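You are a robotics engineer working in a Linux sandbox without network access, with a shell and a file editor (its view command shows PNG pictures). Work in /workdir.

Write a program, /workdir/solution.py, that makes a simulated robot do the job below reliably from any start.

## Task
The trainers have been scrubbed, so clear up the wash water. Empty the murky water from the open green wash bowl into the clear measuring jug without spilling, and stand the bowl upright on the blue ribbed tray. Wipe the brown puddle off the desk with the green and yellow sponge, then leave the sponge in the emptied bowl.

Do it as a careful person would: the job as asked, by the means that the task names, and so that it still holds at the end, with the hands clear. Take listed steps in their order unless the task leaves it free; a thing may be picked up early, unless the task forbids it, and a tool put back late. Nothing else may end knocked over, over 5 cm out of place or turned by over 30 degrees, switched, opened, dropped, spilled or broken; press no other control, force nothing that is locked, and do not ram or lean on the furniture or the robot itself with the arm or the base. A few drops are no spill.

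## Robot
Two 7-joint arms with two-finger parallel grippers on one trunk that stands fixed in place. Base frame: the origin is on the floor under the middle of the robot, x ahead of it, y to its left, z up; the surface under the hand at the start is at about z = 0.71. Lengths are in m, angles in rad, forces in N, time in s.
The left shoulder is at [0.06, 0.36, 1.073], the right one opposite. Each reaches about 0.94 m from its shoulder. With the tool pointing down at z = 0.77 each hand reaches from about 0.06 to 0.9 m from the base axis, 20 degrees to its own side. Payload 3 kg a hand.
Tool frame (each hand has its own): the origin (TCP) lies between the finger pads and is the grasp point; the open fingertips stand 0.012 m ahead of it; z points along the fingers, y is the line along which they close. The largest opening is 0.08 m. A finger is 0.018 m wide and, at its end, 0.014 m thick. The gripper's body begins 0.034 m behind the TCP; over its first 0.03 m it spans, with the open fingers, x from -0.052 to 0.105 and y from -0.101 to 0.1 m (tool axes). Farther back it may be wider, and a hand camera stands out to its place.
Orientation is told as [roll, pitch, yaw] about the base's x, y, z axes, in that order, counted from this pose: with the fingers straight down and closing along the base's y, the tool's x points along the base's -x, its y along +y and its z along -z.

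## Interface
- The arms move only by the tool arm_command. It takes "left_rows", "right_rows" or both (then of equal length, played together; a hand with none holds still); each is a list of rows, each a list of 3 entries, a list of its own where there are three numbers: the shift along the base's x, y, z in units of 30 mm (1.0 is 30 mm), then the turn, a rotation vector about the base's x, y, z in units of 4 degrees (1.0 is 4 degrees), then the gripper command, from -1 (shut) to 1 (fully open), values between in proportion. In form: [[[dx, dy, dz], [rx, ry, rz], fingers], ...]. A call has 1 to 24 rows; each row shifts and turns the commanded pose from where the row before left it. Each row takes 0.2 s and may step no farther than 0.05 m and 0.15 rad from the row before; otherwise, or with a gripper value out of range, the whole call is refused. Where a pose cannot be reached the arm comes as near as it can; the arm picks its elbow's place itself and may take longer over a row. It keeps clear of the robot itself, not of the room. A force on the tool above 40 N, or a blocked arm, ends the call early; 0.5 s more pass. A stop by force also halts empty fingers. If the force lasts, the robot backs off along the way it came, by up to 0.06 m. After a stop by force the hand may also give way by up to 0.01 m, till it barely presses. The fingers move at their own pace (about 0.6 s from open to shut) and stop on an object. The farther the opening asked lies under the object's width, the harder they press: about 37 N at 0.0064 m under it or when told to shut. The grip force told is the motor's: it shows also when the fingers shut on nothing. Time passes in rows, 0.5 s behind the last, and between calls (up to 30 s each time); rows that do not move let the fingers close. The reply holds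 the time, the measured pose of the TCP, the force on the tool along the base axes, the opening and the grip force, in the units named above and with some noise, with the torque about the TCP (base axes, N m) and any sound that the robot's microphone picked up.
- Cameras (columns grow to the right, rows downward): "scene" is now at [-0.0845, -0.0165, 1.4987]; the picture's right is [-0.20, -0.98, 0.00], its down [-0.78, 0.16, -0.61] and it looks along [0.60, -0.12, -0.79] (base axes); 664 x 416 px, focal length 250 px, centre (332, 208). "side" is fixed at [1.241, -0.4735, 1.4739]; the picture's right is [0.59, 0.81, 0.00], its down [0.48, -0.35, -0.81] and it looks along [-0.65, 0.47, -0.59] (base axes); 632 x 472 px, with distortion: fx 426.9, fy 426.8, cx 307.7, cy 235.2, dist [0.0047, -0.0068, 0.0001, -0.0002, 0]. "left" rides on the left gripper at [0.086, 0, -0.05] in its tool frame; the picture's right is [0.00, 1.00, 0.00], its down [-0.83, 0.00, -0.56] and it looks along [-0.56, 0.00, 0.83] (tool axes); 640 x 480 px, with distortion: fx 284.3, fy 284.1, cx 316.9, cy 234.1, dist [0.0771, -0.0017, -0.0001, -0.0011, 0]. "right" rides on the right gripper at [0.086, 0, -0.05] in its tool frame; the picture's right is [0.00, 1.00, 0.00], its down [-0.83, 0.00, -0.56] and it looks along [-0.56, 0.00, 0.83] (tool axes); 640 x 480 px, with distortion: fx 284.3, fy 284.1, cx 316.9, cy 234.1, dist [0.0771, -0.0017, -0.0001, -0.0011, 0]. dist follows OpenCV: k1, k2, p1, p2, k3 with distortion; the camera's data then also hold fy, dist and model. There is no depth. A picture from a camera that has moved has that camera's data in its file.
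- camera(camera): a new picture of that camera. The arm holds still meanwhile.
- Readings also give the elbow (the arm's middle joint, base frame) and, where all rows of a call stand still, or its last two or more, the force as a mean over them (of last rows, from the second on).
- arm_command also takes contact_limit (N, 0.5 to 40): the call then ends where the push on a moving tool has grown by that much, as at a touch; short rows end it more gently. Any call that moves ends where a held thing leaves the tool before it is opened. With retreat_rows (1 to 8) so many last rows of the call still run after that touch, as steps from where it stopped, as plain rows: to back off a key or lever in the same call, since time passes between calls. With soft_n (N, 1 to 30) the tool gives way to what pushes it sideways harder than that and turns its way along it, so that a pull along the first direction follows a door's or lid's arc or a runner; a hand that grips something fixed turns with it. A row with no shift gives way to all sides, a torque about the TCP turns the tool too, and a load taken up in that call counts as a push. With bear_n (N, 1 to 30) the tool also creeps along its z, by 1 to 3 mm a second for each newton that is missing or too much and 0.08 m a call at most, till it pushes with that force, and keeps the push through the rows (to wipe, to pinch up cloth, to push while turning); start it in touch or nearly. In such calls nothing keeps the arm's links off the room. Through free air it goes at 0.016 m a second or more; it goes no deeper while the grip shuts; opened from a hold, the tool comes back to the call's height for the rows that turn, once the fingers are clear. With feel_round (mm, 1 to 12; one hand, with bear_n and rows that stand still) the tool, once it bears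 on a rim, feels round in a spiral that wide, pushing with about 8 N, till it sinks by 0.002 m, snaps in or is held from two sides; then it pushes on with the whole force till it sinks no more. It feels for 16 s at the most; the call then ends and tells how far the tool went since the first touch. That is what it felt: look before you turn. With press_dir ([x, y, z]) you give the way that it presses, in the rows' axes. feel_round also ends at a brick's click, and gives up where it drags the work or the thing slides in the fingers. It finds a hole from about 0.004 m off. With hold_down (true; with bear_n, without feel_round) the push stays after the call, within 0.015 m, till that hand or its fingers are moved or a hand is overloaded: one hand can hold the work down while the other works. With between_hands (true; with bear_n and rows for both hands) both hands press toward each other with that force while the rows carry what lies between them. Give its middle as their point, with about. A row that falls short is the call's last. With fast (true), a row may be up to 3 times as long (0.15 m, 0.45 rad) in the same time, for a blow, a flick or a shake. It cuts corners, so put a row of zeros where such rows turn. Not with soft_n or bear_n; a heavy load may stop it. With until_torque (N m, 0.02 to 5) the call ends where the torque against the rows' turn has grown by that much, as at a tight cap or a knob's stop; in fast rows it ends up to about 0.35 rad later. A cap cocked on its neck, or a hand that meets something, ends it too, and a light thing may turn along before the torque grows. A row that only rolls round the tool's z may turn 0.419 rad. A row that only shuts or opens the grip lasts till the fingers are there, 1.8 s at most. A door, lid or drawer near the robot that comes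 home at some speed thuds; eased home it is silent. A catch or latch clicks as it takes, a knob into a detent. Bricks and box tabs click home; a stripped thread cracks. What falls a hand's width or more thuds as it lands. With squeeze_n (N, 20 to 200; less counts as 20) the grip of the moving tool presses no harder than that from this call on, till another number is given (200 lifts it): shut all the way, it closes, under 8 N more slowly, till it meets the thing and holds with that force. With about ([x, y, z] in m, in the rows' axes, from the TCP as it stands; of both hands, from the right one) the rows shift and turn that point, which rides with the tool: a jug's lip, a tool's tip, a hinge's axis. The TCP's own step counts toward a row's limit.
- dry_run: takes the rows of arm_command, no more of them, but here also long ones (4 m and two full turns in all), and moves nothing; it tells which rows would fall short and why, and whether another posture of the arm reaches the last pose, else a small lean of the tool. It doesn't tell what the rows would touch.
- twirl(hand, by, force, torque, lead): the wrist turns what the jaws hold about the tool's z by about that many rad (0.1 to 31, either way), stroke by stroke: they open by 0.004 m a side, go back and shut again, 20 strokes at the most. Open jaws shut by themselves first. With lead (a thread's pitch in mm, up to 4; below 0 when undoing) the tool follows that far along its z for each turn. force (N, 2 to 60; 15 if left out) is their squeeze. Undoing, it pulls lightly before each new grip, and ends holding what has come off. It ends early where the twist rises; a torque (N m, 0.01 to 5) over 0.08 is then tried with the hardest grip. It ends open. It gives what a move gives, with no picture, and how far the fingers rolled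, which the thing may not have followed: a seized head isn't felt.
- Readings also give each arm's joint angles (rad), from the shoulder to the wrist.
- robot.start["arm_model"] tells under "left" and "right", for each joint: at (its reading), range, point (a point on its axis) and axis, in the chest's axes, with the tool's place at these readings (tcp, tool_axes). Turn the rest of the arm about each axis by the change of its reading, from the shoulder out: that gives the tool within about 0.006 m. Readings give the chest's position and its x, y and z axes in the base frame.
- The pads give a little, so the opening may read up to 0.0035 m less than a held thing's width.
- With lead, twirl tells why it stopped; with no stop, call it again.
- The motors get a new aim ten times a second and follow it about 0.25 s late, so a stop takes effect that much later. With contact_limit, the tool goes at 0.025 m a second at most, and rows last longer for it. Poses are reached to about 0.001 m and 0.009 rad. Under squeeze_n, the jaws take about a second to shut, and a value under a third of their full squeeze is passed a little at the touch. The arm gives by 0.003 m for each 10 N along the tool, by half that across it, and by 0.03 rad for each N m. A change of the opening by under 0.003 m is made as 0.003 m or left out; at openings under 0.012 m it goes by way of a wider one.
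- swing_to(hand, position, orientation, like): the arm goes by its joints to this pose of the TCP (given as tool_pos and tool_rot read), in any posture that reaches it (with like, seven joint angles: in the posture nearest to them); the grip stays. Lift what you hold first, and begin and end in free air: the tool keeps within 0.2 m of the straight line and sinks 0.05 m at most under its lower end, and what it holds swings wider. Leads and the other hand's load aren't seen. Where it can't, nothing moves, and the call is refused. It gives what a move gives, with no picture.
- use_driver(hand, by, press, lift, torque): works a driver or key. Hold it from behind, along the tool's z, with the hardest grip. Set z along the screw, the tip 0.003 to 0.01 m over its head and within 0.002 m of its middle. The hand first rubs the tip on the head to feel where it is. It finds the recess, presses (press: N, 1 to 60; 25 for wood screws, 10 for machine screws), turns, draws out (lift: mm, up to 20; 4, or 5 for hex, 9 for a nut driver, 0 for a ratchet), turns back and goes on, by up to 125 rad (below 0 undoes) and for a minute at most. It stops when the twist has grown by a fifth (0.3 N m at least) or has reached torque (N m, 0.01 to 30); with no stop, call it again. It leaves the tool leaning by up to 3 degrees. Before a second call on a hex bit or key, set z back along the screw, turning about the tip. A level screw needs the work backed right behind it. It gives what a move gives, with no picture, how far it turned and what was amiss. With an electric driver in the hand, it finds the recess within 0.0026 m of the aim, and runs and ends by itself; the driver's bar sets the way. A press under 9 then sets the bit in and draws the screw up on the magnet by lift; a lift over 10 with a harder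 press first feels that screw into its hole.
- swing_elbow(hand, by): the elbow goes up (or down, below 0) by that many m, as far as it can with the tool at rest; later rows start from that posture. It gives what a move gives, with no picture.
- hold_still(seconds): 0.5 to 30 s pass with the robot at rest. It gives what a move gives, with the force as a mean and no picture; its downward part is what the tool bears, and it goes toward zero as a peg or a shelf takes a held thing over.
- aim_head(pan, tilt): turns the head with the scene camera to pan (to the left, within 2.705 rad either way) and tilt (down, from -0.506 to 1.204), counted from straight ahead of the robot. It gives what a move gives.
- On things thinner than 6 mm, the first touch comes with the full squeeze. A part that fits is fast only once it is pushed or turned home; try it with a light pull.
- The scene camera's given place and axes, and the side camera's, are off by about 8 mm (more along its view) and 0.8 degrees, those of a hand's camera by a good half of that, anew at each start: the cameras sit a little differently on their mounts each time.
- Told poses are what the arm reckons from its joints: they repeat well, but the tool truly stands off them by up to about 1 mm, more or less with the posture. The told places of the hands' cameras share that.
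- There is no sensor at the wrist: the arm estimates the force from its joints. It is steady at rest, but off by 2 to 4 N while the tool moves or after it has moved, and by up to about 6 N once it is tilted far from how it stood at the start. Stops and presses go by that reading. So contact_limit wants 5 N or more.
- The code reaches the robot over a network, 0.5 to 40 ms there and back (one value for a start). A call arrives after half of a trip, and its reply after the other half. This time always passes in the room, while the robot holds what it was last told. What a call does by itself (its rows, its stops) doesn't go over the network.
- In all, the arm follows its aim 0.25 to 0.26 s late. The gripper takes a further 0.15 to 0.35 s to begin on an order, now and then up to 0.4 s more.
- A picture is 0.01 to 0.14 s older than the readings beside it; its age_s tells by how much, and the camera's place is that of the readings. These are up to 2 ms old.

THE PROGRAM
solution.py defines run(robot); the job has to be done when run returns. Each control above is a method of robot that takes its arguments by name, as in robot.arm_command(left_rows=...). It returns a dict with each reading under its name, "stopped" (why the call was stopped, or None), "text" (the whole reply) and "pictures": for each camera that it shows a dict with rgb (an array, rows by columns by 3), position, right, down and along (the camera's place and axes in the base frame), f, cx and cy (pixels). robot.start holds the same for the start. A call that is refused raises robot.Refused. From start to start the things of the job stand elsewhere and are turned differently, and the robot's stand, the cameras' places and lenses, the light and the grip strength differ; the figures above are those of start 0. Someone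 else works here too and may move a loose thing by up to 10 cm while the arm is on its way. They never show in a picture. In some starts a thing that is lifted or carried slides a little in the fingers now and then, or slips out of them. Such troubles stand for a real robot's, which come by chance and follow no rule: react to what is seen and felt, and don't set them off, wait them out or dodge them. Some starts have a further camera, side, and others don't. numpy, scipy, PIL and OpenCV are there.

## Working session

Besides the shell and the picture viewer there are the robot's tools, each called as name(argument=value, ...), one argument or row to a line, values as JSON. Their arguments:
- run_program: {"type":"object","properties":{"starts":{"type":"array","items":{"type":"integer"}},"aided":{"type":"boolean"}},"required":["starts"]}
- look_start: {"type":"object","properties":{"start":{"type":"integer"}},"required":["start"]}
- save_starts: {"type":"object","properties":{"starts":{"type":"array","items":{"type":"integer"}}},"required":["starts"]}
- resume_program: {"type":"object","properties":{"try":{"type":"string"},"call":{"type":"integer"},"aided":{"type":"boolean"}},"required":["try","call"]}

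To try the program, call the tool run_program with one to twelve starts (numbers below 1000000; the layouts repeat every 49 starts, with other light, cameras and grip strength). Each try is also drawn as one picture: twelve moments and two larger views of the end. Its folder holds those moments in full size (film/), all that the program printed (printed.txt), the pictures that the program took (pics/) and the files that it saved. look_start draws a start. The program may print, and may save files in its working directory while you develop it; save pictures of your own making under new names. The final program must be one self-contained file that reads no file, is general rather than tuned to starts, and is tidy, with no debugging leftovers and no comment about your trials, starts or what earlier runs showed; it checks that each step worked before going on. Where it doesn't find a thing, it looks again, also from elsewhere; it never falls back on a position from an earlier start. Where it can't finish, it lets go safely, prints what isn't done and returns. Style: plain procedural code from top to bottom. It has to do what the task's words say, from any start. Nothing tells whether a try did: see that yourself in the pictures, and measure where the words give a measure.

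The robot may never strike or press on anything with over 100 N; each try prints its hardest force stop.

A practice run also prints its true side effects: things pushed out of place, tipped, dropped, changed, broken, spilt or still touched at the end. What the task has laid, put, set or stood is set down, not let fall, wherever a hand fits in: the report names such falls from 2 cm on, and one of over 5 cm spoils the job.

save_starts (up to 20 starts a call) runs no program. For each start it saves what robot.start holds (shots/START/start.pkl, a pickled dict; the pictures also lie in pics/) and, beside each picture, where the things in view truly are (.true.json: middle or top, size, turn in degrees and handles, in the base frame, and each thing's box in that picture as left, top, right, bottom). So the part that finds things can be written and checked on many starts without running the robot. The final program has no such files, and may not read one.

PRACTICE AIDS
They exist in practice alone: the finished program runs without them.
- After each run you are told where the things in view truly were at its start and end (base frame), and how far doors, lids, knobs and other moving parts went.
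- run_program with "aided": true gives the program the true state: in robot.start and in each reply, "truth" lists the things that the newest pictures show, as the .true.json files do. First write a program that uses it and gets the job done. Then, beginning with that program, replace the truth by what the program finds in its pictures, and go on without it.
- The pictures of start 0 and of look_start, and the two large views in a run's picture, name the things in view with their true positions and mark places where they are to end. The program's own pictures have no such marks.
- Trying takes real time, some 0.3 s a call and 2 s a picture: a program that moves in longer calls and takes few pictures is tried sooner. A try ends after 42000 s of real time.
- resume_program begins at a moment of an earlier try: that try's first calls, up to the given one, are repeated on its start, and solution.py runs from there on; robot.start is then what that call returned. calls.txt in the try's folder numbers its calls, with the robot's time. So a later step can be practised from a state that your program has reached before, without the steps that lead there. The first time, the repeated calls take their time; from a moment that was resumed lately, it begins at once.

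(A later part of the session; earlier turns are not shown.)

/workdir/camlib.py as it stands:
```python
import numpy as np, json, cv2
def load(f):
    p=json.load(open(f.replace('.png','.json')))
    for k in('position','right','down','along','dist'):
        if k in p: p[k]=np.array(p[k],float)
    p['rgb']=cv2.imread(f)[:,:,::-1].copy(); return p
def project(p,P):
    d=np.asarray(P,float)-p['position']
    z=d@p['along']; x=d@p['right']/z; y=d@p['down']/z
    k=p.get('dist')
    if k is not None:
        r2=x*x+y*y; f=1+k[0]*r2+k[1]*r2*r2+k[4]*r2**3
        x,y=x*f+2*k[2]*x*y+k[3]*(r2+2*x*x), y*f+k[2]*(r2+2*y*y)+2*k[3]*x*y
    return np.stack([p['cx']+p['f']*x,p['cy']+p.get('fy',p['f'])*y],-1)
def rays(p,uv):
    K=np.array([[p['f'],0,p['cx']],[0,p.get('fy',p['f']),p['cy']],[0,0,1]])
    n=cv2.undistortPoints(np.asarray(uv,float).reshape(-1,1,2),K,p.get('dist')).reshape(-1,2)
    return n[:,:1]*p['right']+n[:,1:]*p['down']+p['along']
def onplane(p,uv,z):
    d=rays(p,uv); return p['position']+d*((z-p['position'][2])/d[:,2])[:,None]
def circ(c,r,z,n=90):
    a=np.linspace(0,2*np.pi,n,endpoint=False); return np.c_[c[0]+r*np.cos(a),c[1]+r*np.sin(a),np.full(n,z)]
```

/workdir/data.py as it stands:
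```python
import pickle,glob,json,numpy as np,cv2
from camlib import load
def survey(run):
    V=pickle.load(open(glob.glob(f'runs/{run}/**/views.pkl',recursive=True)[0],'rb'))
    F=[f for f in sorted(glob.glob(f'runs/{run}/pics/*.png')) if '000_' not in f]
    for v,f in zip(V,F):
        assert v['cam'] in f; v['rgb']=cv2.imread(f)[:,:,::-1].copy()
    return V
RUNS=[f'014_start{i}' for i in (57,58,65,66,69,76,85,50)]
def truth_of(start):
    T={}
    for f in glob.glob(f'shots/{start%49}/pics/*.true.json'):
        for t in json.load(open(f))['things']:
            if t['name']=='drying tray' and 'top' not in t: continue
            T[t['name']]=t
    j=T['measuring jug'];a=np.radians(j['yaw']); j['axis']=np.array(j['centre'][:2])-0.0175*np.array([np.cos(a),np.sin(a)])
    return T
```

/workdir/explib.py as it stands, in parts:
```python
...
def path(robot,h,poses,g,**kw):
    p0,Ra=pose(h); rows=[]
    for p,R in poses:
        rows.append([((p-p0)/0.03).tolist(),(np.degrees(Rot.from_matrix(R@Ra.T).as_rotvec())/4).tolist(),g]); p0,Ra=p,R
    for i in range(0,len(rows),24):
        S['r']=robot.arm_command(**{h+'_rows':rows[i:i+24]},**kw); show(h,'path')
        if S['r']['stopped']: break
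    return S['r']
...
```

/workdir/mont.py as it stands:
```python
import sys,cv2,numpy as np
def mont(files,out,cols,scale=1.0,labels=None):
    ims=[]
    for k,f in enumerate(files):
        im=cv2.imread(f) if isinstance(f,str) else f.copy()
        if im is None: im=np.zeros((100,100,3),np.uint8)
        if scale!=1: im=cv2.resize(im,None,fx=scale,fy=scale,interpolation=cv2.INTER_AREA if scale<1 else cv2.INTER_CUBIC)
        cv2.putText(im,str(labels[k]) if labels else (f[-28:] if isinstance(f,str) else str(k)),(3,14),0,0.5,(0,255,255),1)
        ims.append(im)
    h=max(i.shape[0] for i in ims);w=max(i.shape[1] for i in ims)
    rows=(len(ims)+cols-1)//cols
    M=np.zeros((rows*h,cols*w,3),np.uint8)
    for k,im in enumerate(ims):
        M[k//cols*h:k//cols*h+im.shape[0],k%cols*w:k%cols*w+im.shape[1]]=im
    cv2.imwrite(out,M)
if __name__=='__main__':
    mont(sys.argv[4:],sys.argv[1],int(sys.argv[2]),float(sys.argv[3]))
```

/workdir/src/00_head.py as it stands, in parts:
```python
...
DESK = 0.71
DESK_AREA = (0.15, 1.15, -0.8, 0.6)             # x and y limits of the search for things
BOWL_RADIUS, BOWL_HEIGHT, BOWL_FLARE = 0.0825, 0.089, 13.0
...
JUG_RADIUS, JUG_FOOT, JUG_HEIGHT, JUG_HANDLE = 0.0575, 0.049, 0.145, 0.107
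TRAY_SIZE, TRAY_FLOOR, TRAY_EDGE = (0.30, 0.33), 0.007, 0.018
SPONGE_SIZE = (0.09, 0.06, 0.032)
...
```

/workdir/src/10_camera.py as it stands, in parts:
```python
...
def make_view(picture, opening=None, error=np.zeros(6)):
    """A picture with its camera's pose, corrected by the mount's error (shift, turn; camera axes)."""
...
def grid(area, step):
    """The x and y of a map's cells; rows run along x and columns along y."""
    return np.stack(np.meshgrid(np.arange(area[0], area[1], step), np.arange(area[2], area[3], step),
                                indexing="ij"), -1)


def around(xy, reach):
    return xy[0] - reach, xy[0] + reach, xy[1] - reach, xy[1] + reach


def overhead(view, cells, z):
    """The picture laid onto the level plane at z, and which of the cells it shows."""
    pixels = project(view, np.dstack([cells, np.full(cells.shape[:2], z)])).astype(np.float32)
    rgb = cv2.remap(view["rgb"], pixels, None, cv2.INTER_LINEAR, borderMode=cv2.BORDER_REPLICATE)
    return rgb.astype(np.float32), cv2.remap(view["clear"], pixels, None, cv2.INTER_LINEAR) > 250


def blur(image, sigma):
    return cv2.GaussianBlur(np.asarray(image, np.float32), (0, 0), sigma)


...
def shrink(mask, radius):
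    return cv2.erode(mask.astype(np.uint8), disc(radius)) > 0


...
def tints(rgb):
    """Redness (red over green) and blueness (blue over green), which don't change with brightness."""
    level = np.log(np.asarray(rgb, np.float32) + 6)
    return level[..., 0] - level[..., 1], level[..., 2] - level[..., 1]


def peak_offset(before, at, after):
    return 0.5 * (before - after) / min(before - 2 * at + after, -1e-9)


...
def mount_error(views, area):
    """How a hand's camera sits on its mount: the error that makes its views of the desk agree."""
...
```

View /workdir/start0/pics/000_side.png

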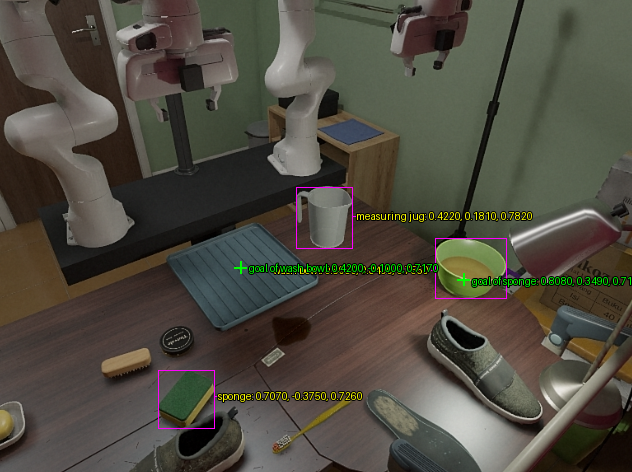

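```bash
cd /workdir && cat > src/20_find.py <<'EOF'

# ---------------------------------------------------------------- finding things

def ramp(value, zero, one):
    return np.clip((value - zero) / (one - zero), 0, 1)


def bowl_colour(redness, blueness):
    return ramp(blueness, -0.12, -0.26) * ramp(redness - 0.5 * blueness, 0.75, 0.6)


def jug_colour(redness, blueness):
    return ramp(np.abs(redness + 0.03), 0.17, 0.09) * ramp(np.abs(blueness + 0.05), 0.2, 0.11)


def tray_colour(redness, blueness):
    return ramp(blueness - redness, 0.04, 0.14) * ramp(redness, 0.0, -0.07)


def sponge_colour(redness, blueness):
    return ramp(redness, -0.1, -0.25) * ramp(blueness, -0.08, -0.2)


def spread_over(image, kernel):
    return cv2.filter2D(np.asarray(image, np.float32), -1, np.asarray(kernel, np.float32),
                        borderType=cv2.BORDER_CONSTANT)


def summit(score, cells):
    """The place of a map's highest score, and that score."""
    i, j = np.array(np.unravel_index(score[1:-1, 1:-1].argmax(), np.array(score.shape) - 2)) + 1
    shift = np.clip([peak_offset(*score[i - 1:i + 2, j]), peak_offset(*score[i, j - 1:j + 2])], -1, 1)
    return cells[i, j] + shift * (cells[1, 1] - cells[0, 0]), float(score[i, j])


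def ring_scores(views, cells, z, radius, colour):
    """For each cell, how well a level ring about it follows edges and encloses the colour."""
    step = cells[1, 0, 0] - cells[0, 0, 0]
    reach = int(radius / step) + 4
    offsets = (np.mgrid[-reach:reach + 1, -reach:reach + 1] * step).T @ [1j, 1]
    ring = np.exp(-0.5 * ((np.abs(offsets) - radius) / step) ** 2)
    ring, inside = ring / ring.sum(), (np.abs(offsets) < radius) / (np.abs(offsets) < radius).sum()
    across = ring * np.exp(2j * np.angle(offsets))
    total, weight = 0.0, 0.0
    for view in views:
        rgb, shown = overhead(view, cells, z)
        along_x, along_y = np.gradient(blur(np.log(rgb + 20), 0.8), axis=(0, 1))
        edges = ((along_x + 1j * along_y) ** 2).sum(2)
        edges *= shrink(shown, 2) / (np.abs(edges) + 0.04 ** 2)
        fit = spread_over(edges.real, across.real) + spread_over(edges.imag, across.imag)
        if colour:
            fit *= spread_over(colour(*tints(blur(rgb, 1))) * shown, inside) / (spread_over(shown, inside) + 1e-3)
        total, weight = total + fit, weight + spread_over(shown, ring)
    return total / np.maximum(weight, 0.6 * np.sqrt(len(views)))


def find_rim(views, area, z, radius, colour=None):
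    """The middle of a round vessel's rim, and how sure that is."""
    cells = grid(np.add(area, radius * np.array([-1, 1, -1, 1])), 0.003)
    place, score = summit(ring_scores(views, cells, z, radius, colour), cells)
    cells = grid(around(place, radius + 0.012), 0.0015)
    near = np.linalg.norm(cells - place, axis=2) < 0.008
    return summit(ring_scores(views, cells, z, radius, None) - ~near, cells)[0], score


def best_oblong(views, cells, z, size, colour, angles):
    total, weight = 0.0, 0.0
    for view in views:
        rgb, shown = overhead(view, cells, z)
        total, weight = total + (2 * colour(*tints(blur(rgb, 1))) - 1) * shown, weight + shown
    evidence = total / np.maximum(weight, 1)
    step, border = cells[1, 0, 0] - cells[0, 0, 0], 0.2 * min(size)
    reach = int((np.hypot(*size) / 2 + 1.5 * border) / step)
    offsets = (np.mgrid[-reach:reach + 1, -reach:reach + 1] * step).T @ [1j, 1]
    found = []
    for angle in angles:
        turned = offsets * np.exp(-1j * np.radians(angle))
        beyond = np.maximum(np.abs(turned.real) - size[0] / 2, np.abs(turned.imag) - size[1] / 2)
        inside = ramp(beyond, step / 2, -step / 2)
        outside = ramp(beyond, border + step / 2, border - step / 2) - inside
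        score = spread_over(evidence, inside / inside.sum() - outside / outside.sum()) / 2
        found.append((*summit(score, cells), angle))
    return max(found, key=lambda entry: entry[1])


def find_oblong(views, area, z, size, colour):
    """The middle of an oblong of this colour, how sure that is, and the heading of its first side."""
    step = np.sqrt(min(size)) / 60
    cells = grid(np.add(area, size[0] / 2 * np.array([-1, 1, -1, 1])), step)
    place, _, angle = best_oblong(views, cells, z, size[:2], colour, np.arange(-90, 90, 10))
    return best_oblong(views, grid(around(place, size[0]), step / 3), z, size[:2], colour,
                       angle + np.arange(-8, 9, 2))

EOF
cat > t2.py <<'EOF'
from data import *
import os,time,sys
exec(open('src/00_head.py').read()+open('src/10_camera.py').read()+open('src/20_find.py').read())
np.set_printoptions(suppress=True,precision=1,linewidth=160)
def calibrated(run):
    V=survey(run); f=f'v/cal_{run}.pkl'
    if not os.path.exists(f):
        E={}
        for h,area in(('left',(0.25,0.95,-0.3,0.45)),('right',(0.3,0.95,-0.6,0.15))):
            E[h]=mount_error([make_view(v,0.08) for v in V if v['cam']==h][1:],area)
        pickle.dump(E,open(f,'wb'))
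    E=pickle.load(open(f,'rb'))
    return [make_view(V[0])],[make_view(v,0.08,E['left']) for v in V[1:6]],[make_view(v,0.08,E['right']) for v in V[6:]]
def second(views,area,z,r,col,at):
    cells=grid(np.add(area, r * np.array([-1, 1, -1, 1])),0.003); s=ring_scores(views,cells,z,r,col); s[np.linalg.norm(cells-at,axis=2)<0.03]=0; p,v=summit(s,cells); return '%.2f@(%.2f,%.2f)'%(v,*p)
def wrap(a,m): return (a+m/2)%m-m/2
if __name__=='__main__':
  for run in RUNS:
    H,L,R=calibrated(run); T=truth_of(int(run.split('start')[1]))
    c=np.array(T['sponge']['corners']); e=c[1,:2]-c[0,:2]; sy=np.degrees(np.arctan2(e[1],e[0]))
    for nm,V in(('H',H),('LR',L+R)):
        t=time.time()
        b,sb=find_rim(V,DESK_AREA,DESK+BOWL_HEIGHT,BOWL_RADIUS-0.001,bowl_colour); j,sj=find_rim(V,DESK_AREA,DESK+JUG_HEIGHT,JUG_RADIUS,jug_colour)
        tr,st,at=find_oblong(V,DESK_AREA,DESK+0.014,TRAY_SIZE,tray_colour); s,ss,a=find_oblong(V,DESK_AREA,DESK+0.032,SPONGE_SIZE[:2],sponge_colour); t=time.time()-t
        print(run[9:],nm.ljust(2),'B',(b-T['wash bowl']['centre'][:2])*1000,'%.2f'%sb,second(V,DESK_AREA,.799,.0815,bowl_colour,b),'J',(j-T['measuring jug']['axis'])*1000,'%.2f'%sj,second(V,DESK_AREA,.855,JUG_RADIUS,jug_colour,j),
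          'T',(tr-T['drying tray']['top'][:2])*1000,'%.2f'%st,int(wrap(at-T['drying tray']['yaw'],180)),'S',(s-T['sponge']['centre'][:2])*1000,'%.2f'%ss,int(wrap(a-sy,180)),'%.1fs'%t)
EOF
python3 t2.py
```

```text
57 H  B [-19.6   4. ] 0.57 0.49@(0.88,-0.87) J [-23.2  -2.6] 0.55 0.47@(0.13,-0.41) T [-11.5   2. ] 0.97 0 S [-17.1   7.9] 0.91 1 0.3s
57 LR B [1.7 0. ] 0.73 0.20@(0.85,0.22) J [-3.9  0.9] 0.55 0.18@(0.40,-0.36) T [-3.4 -1. ] 0.92 0 S [-0.5 -0. ] 0.84 1 1.8s
58 H  B [  102.7 -1221.8] 0.85 0.71@(0.88,0.36) J [23.6 -0.1] 0.50 0.44@(0.16,-0.40) T [19.1  2.6] 0.96 0 S [17.6 -1.4] 0.87 0 0.3s
58 LR B [-1.8  0.9] 0.79 0.33@(0.81,0.35) J [-0.5 -3. ] 0.58 0.24@(0.67,0.23) T [-4.   0.4] 0.91 0 S [-3.  -0.9] 0.79 0 1.8s
65 H  B [-31.6  -4.2] 0.79 0.65@(0.95,-0.86) J [-31.7  -9.3] 0.58 0.48@(0.12,-0.42) T [-21.9  -4. ] 0.91 -1 S [-27.9  -3. ] 0.85 -89 0.4s
65 LR B [2.  0.7] 0.80 0.27@(0.92,0.30) J [-1.9 -4.2] 0.58 0.21@(0.74,-0.39) T [-2.3 -0.5] 0.94 1 S [-2.   1.3] 0.85 -89 1.8s
66 H  B [   95.9 -1171.4] 0.89 0.79@(0.80,0.31) J [-18.9   1.4] 0.53 0.46@(0.14,-0.43) T [-16.9  -1.8] 0.97 0 S [-18.3   0.2] 0.88 -89 0.3s
66 LR B [-3.5  1.4] 0.79 0.35@(0.79,0.31) J [ 1.1 -1.9] 0.59 0.15@(0.29,-0.32) T [-3.5  0.4] 0.85 0 S [-0.8 -0.4] 0.83 88 1.9s
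69 H  B [ 4.3 11.4] 0.75 0.49@(0.88,-0.87) J [ 8.4 11. ] 0.58 0.48@(0.13,-0.40) T [-4.1 11.8] 0.96 0 S [-12.   14.8] 0.89 89 0.4s
69 LR B [0.1 2.9] 0.80 0.26@(0.85,0.28) J [ 0.3 -1.3] 0.62 0.20@(0.40,-0.37) T [-2.8  1. ] 0.92 0 S [-0.6  2.5] 0.76 -88 1.9s
76 H  B [  267.1 -1159.4] 0.79 0.74@(0.69,0.28) J [ 7.8 -5.2] 0.51 0.42@(0.15,-0.43) T [ 7.9 -7.9] 0.95 0 S [ 6.6 -8.1] 0.86 0 0.3s
76 LR B [-1.6 -0.5] 0.73 0.24@(0.93,-0.82) J [-2.1  2.1] 0.57 0.18@(0.69,-0.39) T [-3.4  0. ] 0.91 0 S [-3.6 -1.4] 0.77 1 1.8s
85 H  B [  211.6 -1184.8] 0.79 0.76@(0.72,0.30) J [-7.6 -1.8] 0.63 0.46@(0.14,-0.41) T [-2.3 -5.7] 0.94 0 S [ 1.3 -5.7] 0.80 89 0.3s
85 LR B [-1.5  0.3] 0.77 0.22@(0.93,-0.82) J [-0.5 -1.7] 0.31 0.16@(0.40,-0.36) T [-1.3  0.5] 0.96 0 S [-1.   2.8] 0.79 -88 1.8s
50 H  B [-8.7 21.3] 0.78 0.65@(0.94,-0.88) J [-7.3 12.3] 0.56 0.47@(0.13,-0.40) T [-5.9 12.6] 0.98 1 S [-6.7 17.8] 0.89 1 0.3s
50 LR B [-2.8  1.2] 0.78 0.30@(0.79,0.28) J [ 1.3 -1.2] 0.62 0.21@(0.42,0.02) T [-6.2  0.7] 0.90 -1 S [-2.3 -0.8] 0.86 0 1.8s
```

```bash
cd /workdir && cat > t3.py <<'EOF'
from t2 import *
from mont import mont
ims=[]
for run in RUNS:
    H,L,R=calibrated(run)
    cells=grid((0.45,0.85,-0.33,0.07),0.002)
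    for v in (R[2],R[3]):
        rgb,sh=overhead(v,cells,DESK); ims.append(np.clip(rgb*1.5,0,255).astype(np.uint8)[::-1,::-1,::-1].copy())
    rgb,sh=overhead(R[3],cells,DESK); r,b=tints(blur(rgb,1.2))
    ims.append(cv2.applyColorMap(np.clip((r-b)*200,0,255).astype(np.uint8),cv2.COLORMAP_TURBO)[::-1,::-1].copy())
mont(ims,'v/a.png',6,1.1)
EOF
python3 t3.py
```

```text
(no output)
```

View /workdir/v/a.png

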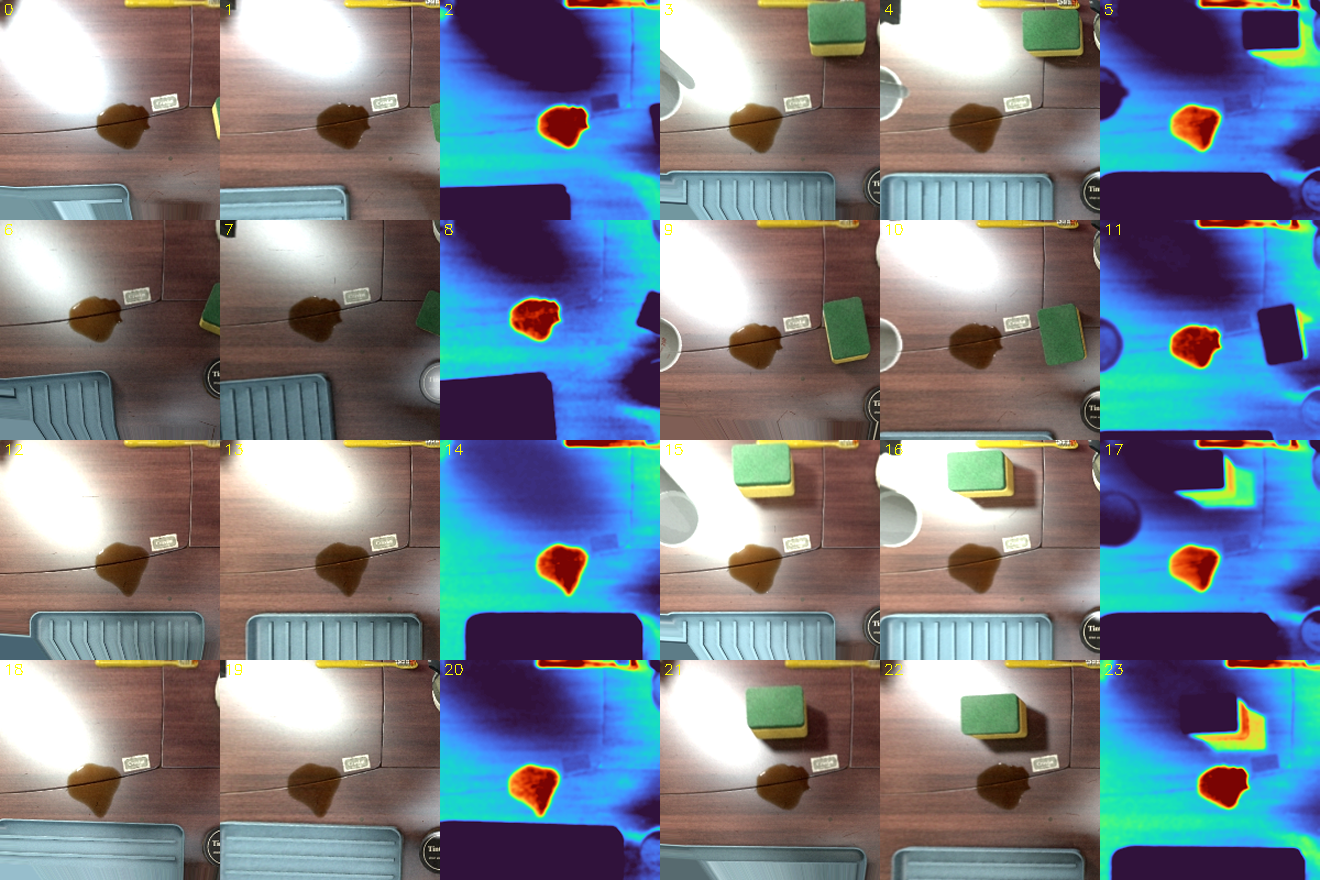

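```bash
cd /workdir && cat > t3.py <<'EOF'
from t2 import *
from mont import mont
ims=[]
for run in RUNS:
    H,L,R=calibrated(run)
    cells=grid((0.35,1.0,-0.7,0.3),0.002)
    for nm,v in (('H',H[0]),('R3',R[3]),('R1',R[1])):
        rgb,sh=overhead(v,cells,DESK); r,b=tints(blur(rgb,1.2))
        lab,n=ndimage.label(shrink((r-b>0.7)&sh,2))
        s=''
        for k in range(1,n+1):
            m=lab==k
            if m.sum()>40: s+=' [%.2f,%.2f n%d r%.2f b%.2f l%d]'%(*cells[m].mean(0),m.sum(),np.median(r[m]),np.median(b[m]),np.median(rgb[m].mean(1)))
        print(run[9:],nm,s)
EOF
python3 t3.py
```

```text
57 H  [0.59,-0.39 n257 r0.46 b-0.37 l24] [0.61,-0.15 n1111 r0.92 b-0.56 l21] [0.83,-0.21 n482 r0.23 b-0.71 l80] [0.96,-0.58 n2271 r1.05 b0.33 l51] [0.93,-0.46 n247 r1.06 b0.34 l54] [0.93,-0.41 n200 r1.08 b0.37 l55] [0.98,-0.37 n110 r1.08 b0.36 l58] [0.99,-0.43 n65 r1.11 b0.39 l57]
57 R3  [0.62,-0.16 n1015 r0.56 b-0.79 l24] [0.84,-0.22 n172 r0.12 b-1.21 l115]
57 R1  [0.62,-0.16 n941 r0.48 b-0.76 l35] [0.60,-0.36 n48 r0.17 b-0.66 l52] [0.84,-0.23 n320 r0.13 b-0.91 l110] [0.93,-0.65 n211 r1.04 b0.29 l47] [0.95,-0.52 n960 r1.06 b0.33 l55]
58 H  [0.64,-0.10 n1189 r0.80 b-0.63 l25] [0.87,-0.17 n456 r0.18 b-0.73 l91]
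58 R3  [0.62,-0.11 n1026 r0.47 b-0.66 l32] [0.75,-0.27 n57 r0.10 b-0.66 l79] [0.84,-0.16 n101 r0.08 b-1.25 l116]
58 R1  [0.62,-0.11 n941 r0.43 b-0.76 l45] [0.84,-0.16 n81 r0.10 b-0.96 l114]
65 H  [0.61,-0.37 n98 r0.09 b-0.70 l55] [0.65,-0.11 n985 r0.85 b-0.54 l18] [0.86,-0.18 n189 r0.11 b-0.72 l82]
65 R3  [0.67,-0.10 n1026 r0.54 b-0.70 l16] [0.89,-0.17 n207 r0.12 b-1.27 l74]
65 R1  [0.63,-0.36 n126 r0.16 b-0.70 l40] [0.67,-0.11 n952 r0.47 b-0.85 l33] [0.89,-0.18 n355 r0.13 b-0.86 l81]
66 H  [0.60,-0.10 n1069 r0.84 b-0.65 l25] [0.83,-0.17 n401 r0.15 b-0.70 l98] [0.92,-0.56 n242 r1.03 b0.32 l50]
66 R3  [0.62,-0.10 n1045 r0.56 b-0.69 l25] [0.81,0.28 n304 r-0.21 b-1.07 l46] [0.84,-0.17 n155 r0.14 b-1.25 l101] [0.95,-0.21 n149 r1.07 b0.32 l54]
66 R1  [0.61,-0.31 n618 r0.55 b-0.21 l18] [0.62,-0.11 n955 r0.51 b-0.80 l32] [0.84,-0.18 n338 r0.16 b-0.88 l90] [0.88,0.29 n52 r-0.25 b-0.98 l65] [0.96,-0.43 n6871 r1.09 b0.33 l46] [0.97,-0.20 n321 r1.05 b0.30 l46]
69 H  [0.62,-0.14 n1159 r0.80 b-0.55 l27] [0.84,-0.20 n326 r0.19 b-0.69 l88]
69 R3  [0.62,-0.15 n1110 r0.52 b-0.73 l25] [0.84,-0.22 n222 r0.13 b-1.22 l110]
69 R1  [0.62,-0.15 n1047 r0.49 b-0.77 l35] [0.84,-0.23 n411 r0.15 b-0.83 l105] [0.93,0.28 n641 r-0.25 b-1.00 l88] [0.95,-0.52 n2220 r1.06 b0.33 l55] [0.97,-0.31 n1053 r1.05 b0.32 l58]
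76 H  [0.63,-0.11 n1178 r0.79 b-0.59 l23] [0.73,0.28 n376 r0.11 b-0.62 l123] [0.77,0.27 n342 r0.08 b-0.67 l82] [0.86,-0.21 n108 r0.20 b-0.69 l76]
76 R3  [0.62,-0.10 n1051 r0.48 b-0.67 l37] [0.64,0.27 n229 r-0.25 b-1.05 l78] [0.78,-0.17 n51 r0.20 b-0.68 l80] [0.84,-0.17 n136 r0.11 b-1.26 l132]
76 R1  [0.62,-0.11 n940 r0.44 b-0.75 l55] [0.70,0.27 n345 r-0.26 b-1.03 l91] [0.84,-0.17 n156 r0.12 b-0.85 l137] [0.93,-0.69 n98 r0.98 b0.20 l35]
85 H  [0.62,-0.11 n1067 r0.73 b-0.59 l25] [0.82,0.29 n58 r0.06 b-0.70 l95] [0.84,-0.18 n205 r0.10 b-0.78 l101]
85 R3  [0.62,-0.10 n1098 r0.50 b-0.67 l29] [0.73,0.29 n483 r-0.18 b-1.12 l47] [0.84,-0.17 n146 r0.12 b-1.27 l108] [0.94,-0.22 n117 r1.04 b0.32 l57]
85 R1  [0.62,-0.10 n994 r0.45 b-0.74 l44] [0.75,0.29 n277 r-0.26 b-1.02 l85] [0.84,-0.17 n310 r0.13 b-0.88 l107] [0.95,-0.55 n97 r1.05 b0.32 l51] [0.97,-0.20 n152 r1.03 b0.31 l54]
50 H  [0.62,-0.14 n1134 r0.90 b-0.62 l20] [0.72,-0.13 n86 r0.12 b-0.69 l99] [0.84,-0.20 n496 r0.19 b-0.72 l80] [0.96,-0.52 n2616 r1.05 b0.33 l50] [0.93,-0.69 n119 r0.95 b0.22 l40] [0.94,-0.64 n174 r0.97 b0.24 l42] [0.94,-0.39 n209 r1.04 b0.33 l53] [0.99,-0.22 n97 r1.08 b0.36 l55]
50 R3  [0.62,-0.16 n1068 r0.60 b-0.78 l20] [0.72,-0.20 n536 r0.39 b-0.44 l22] [0.82,0.25 n316 r-0.27 b-1.02 l76] [0.84,-0.23 n209 r0.16 b-1.21 l98]
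50 R1  [0.62,-0.16 n976 r0.53 b-0.83 l35] [0.71,-0.16 n162 r0.15 b-0.64 l99] [0.84,-0.34 n44 r0.43 b-0.63 l71] [0.84,-0.23 n423 r0.18 b-0.95 l98] [0.89,0.26 n154 r-0.24 b-0.99 l72] [0.96,-0.45 n6574 r1.08 b0.31 l55] [0.97,-0.24 n48 r1.04 b0.28 l51]
```

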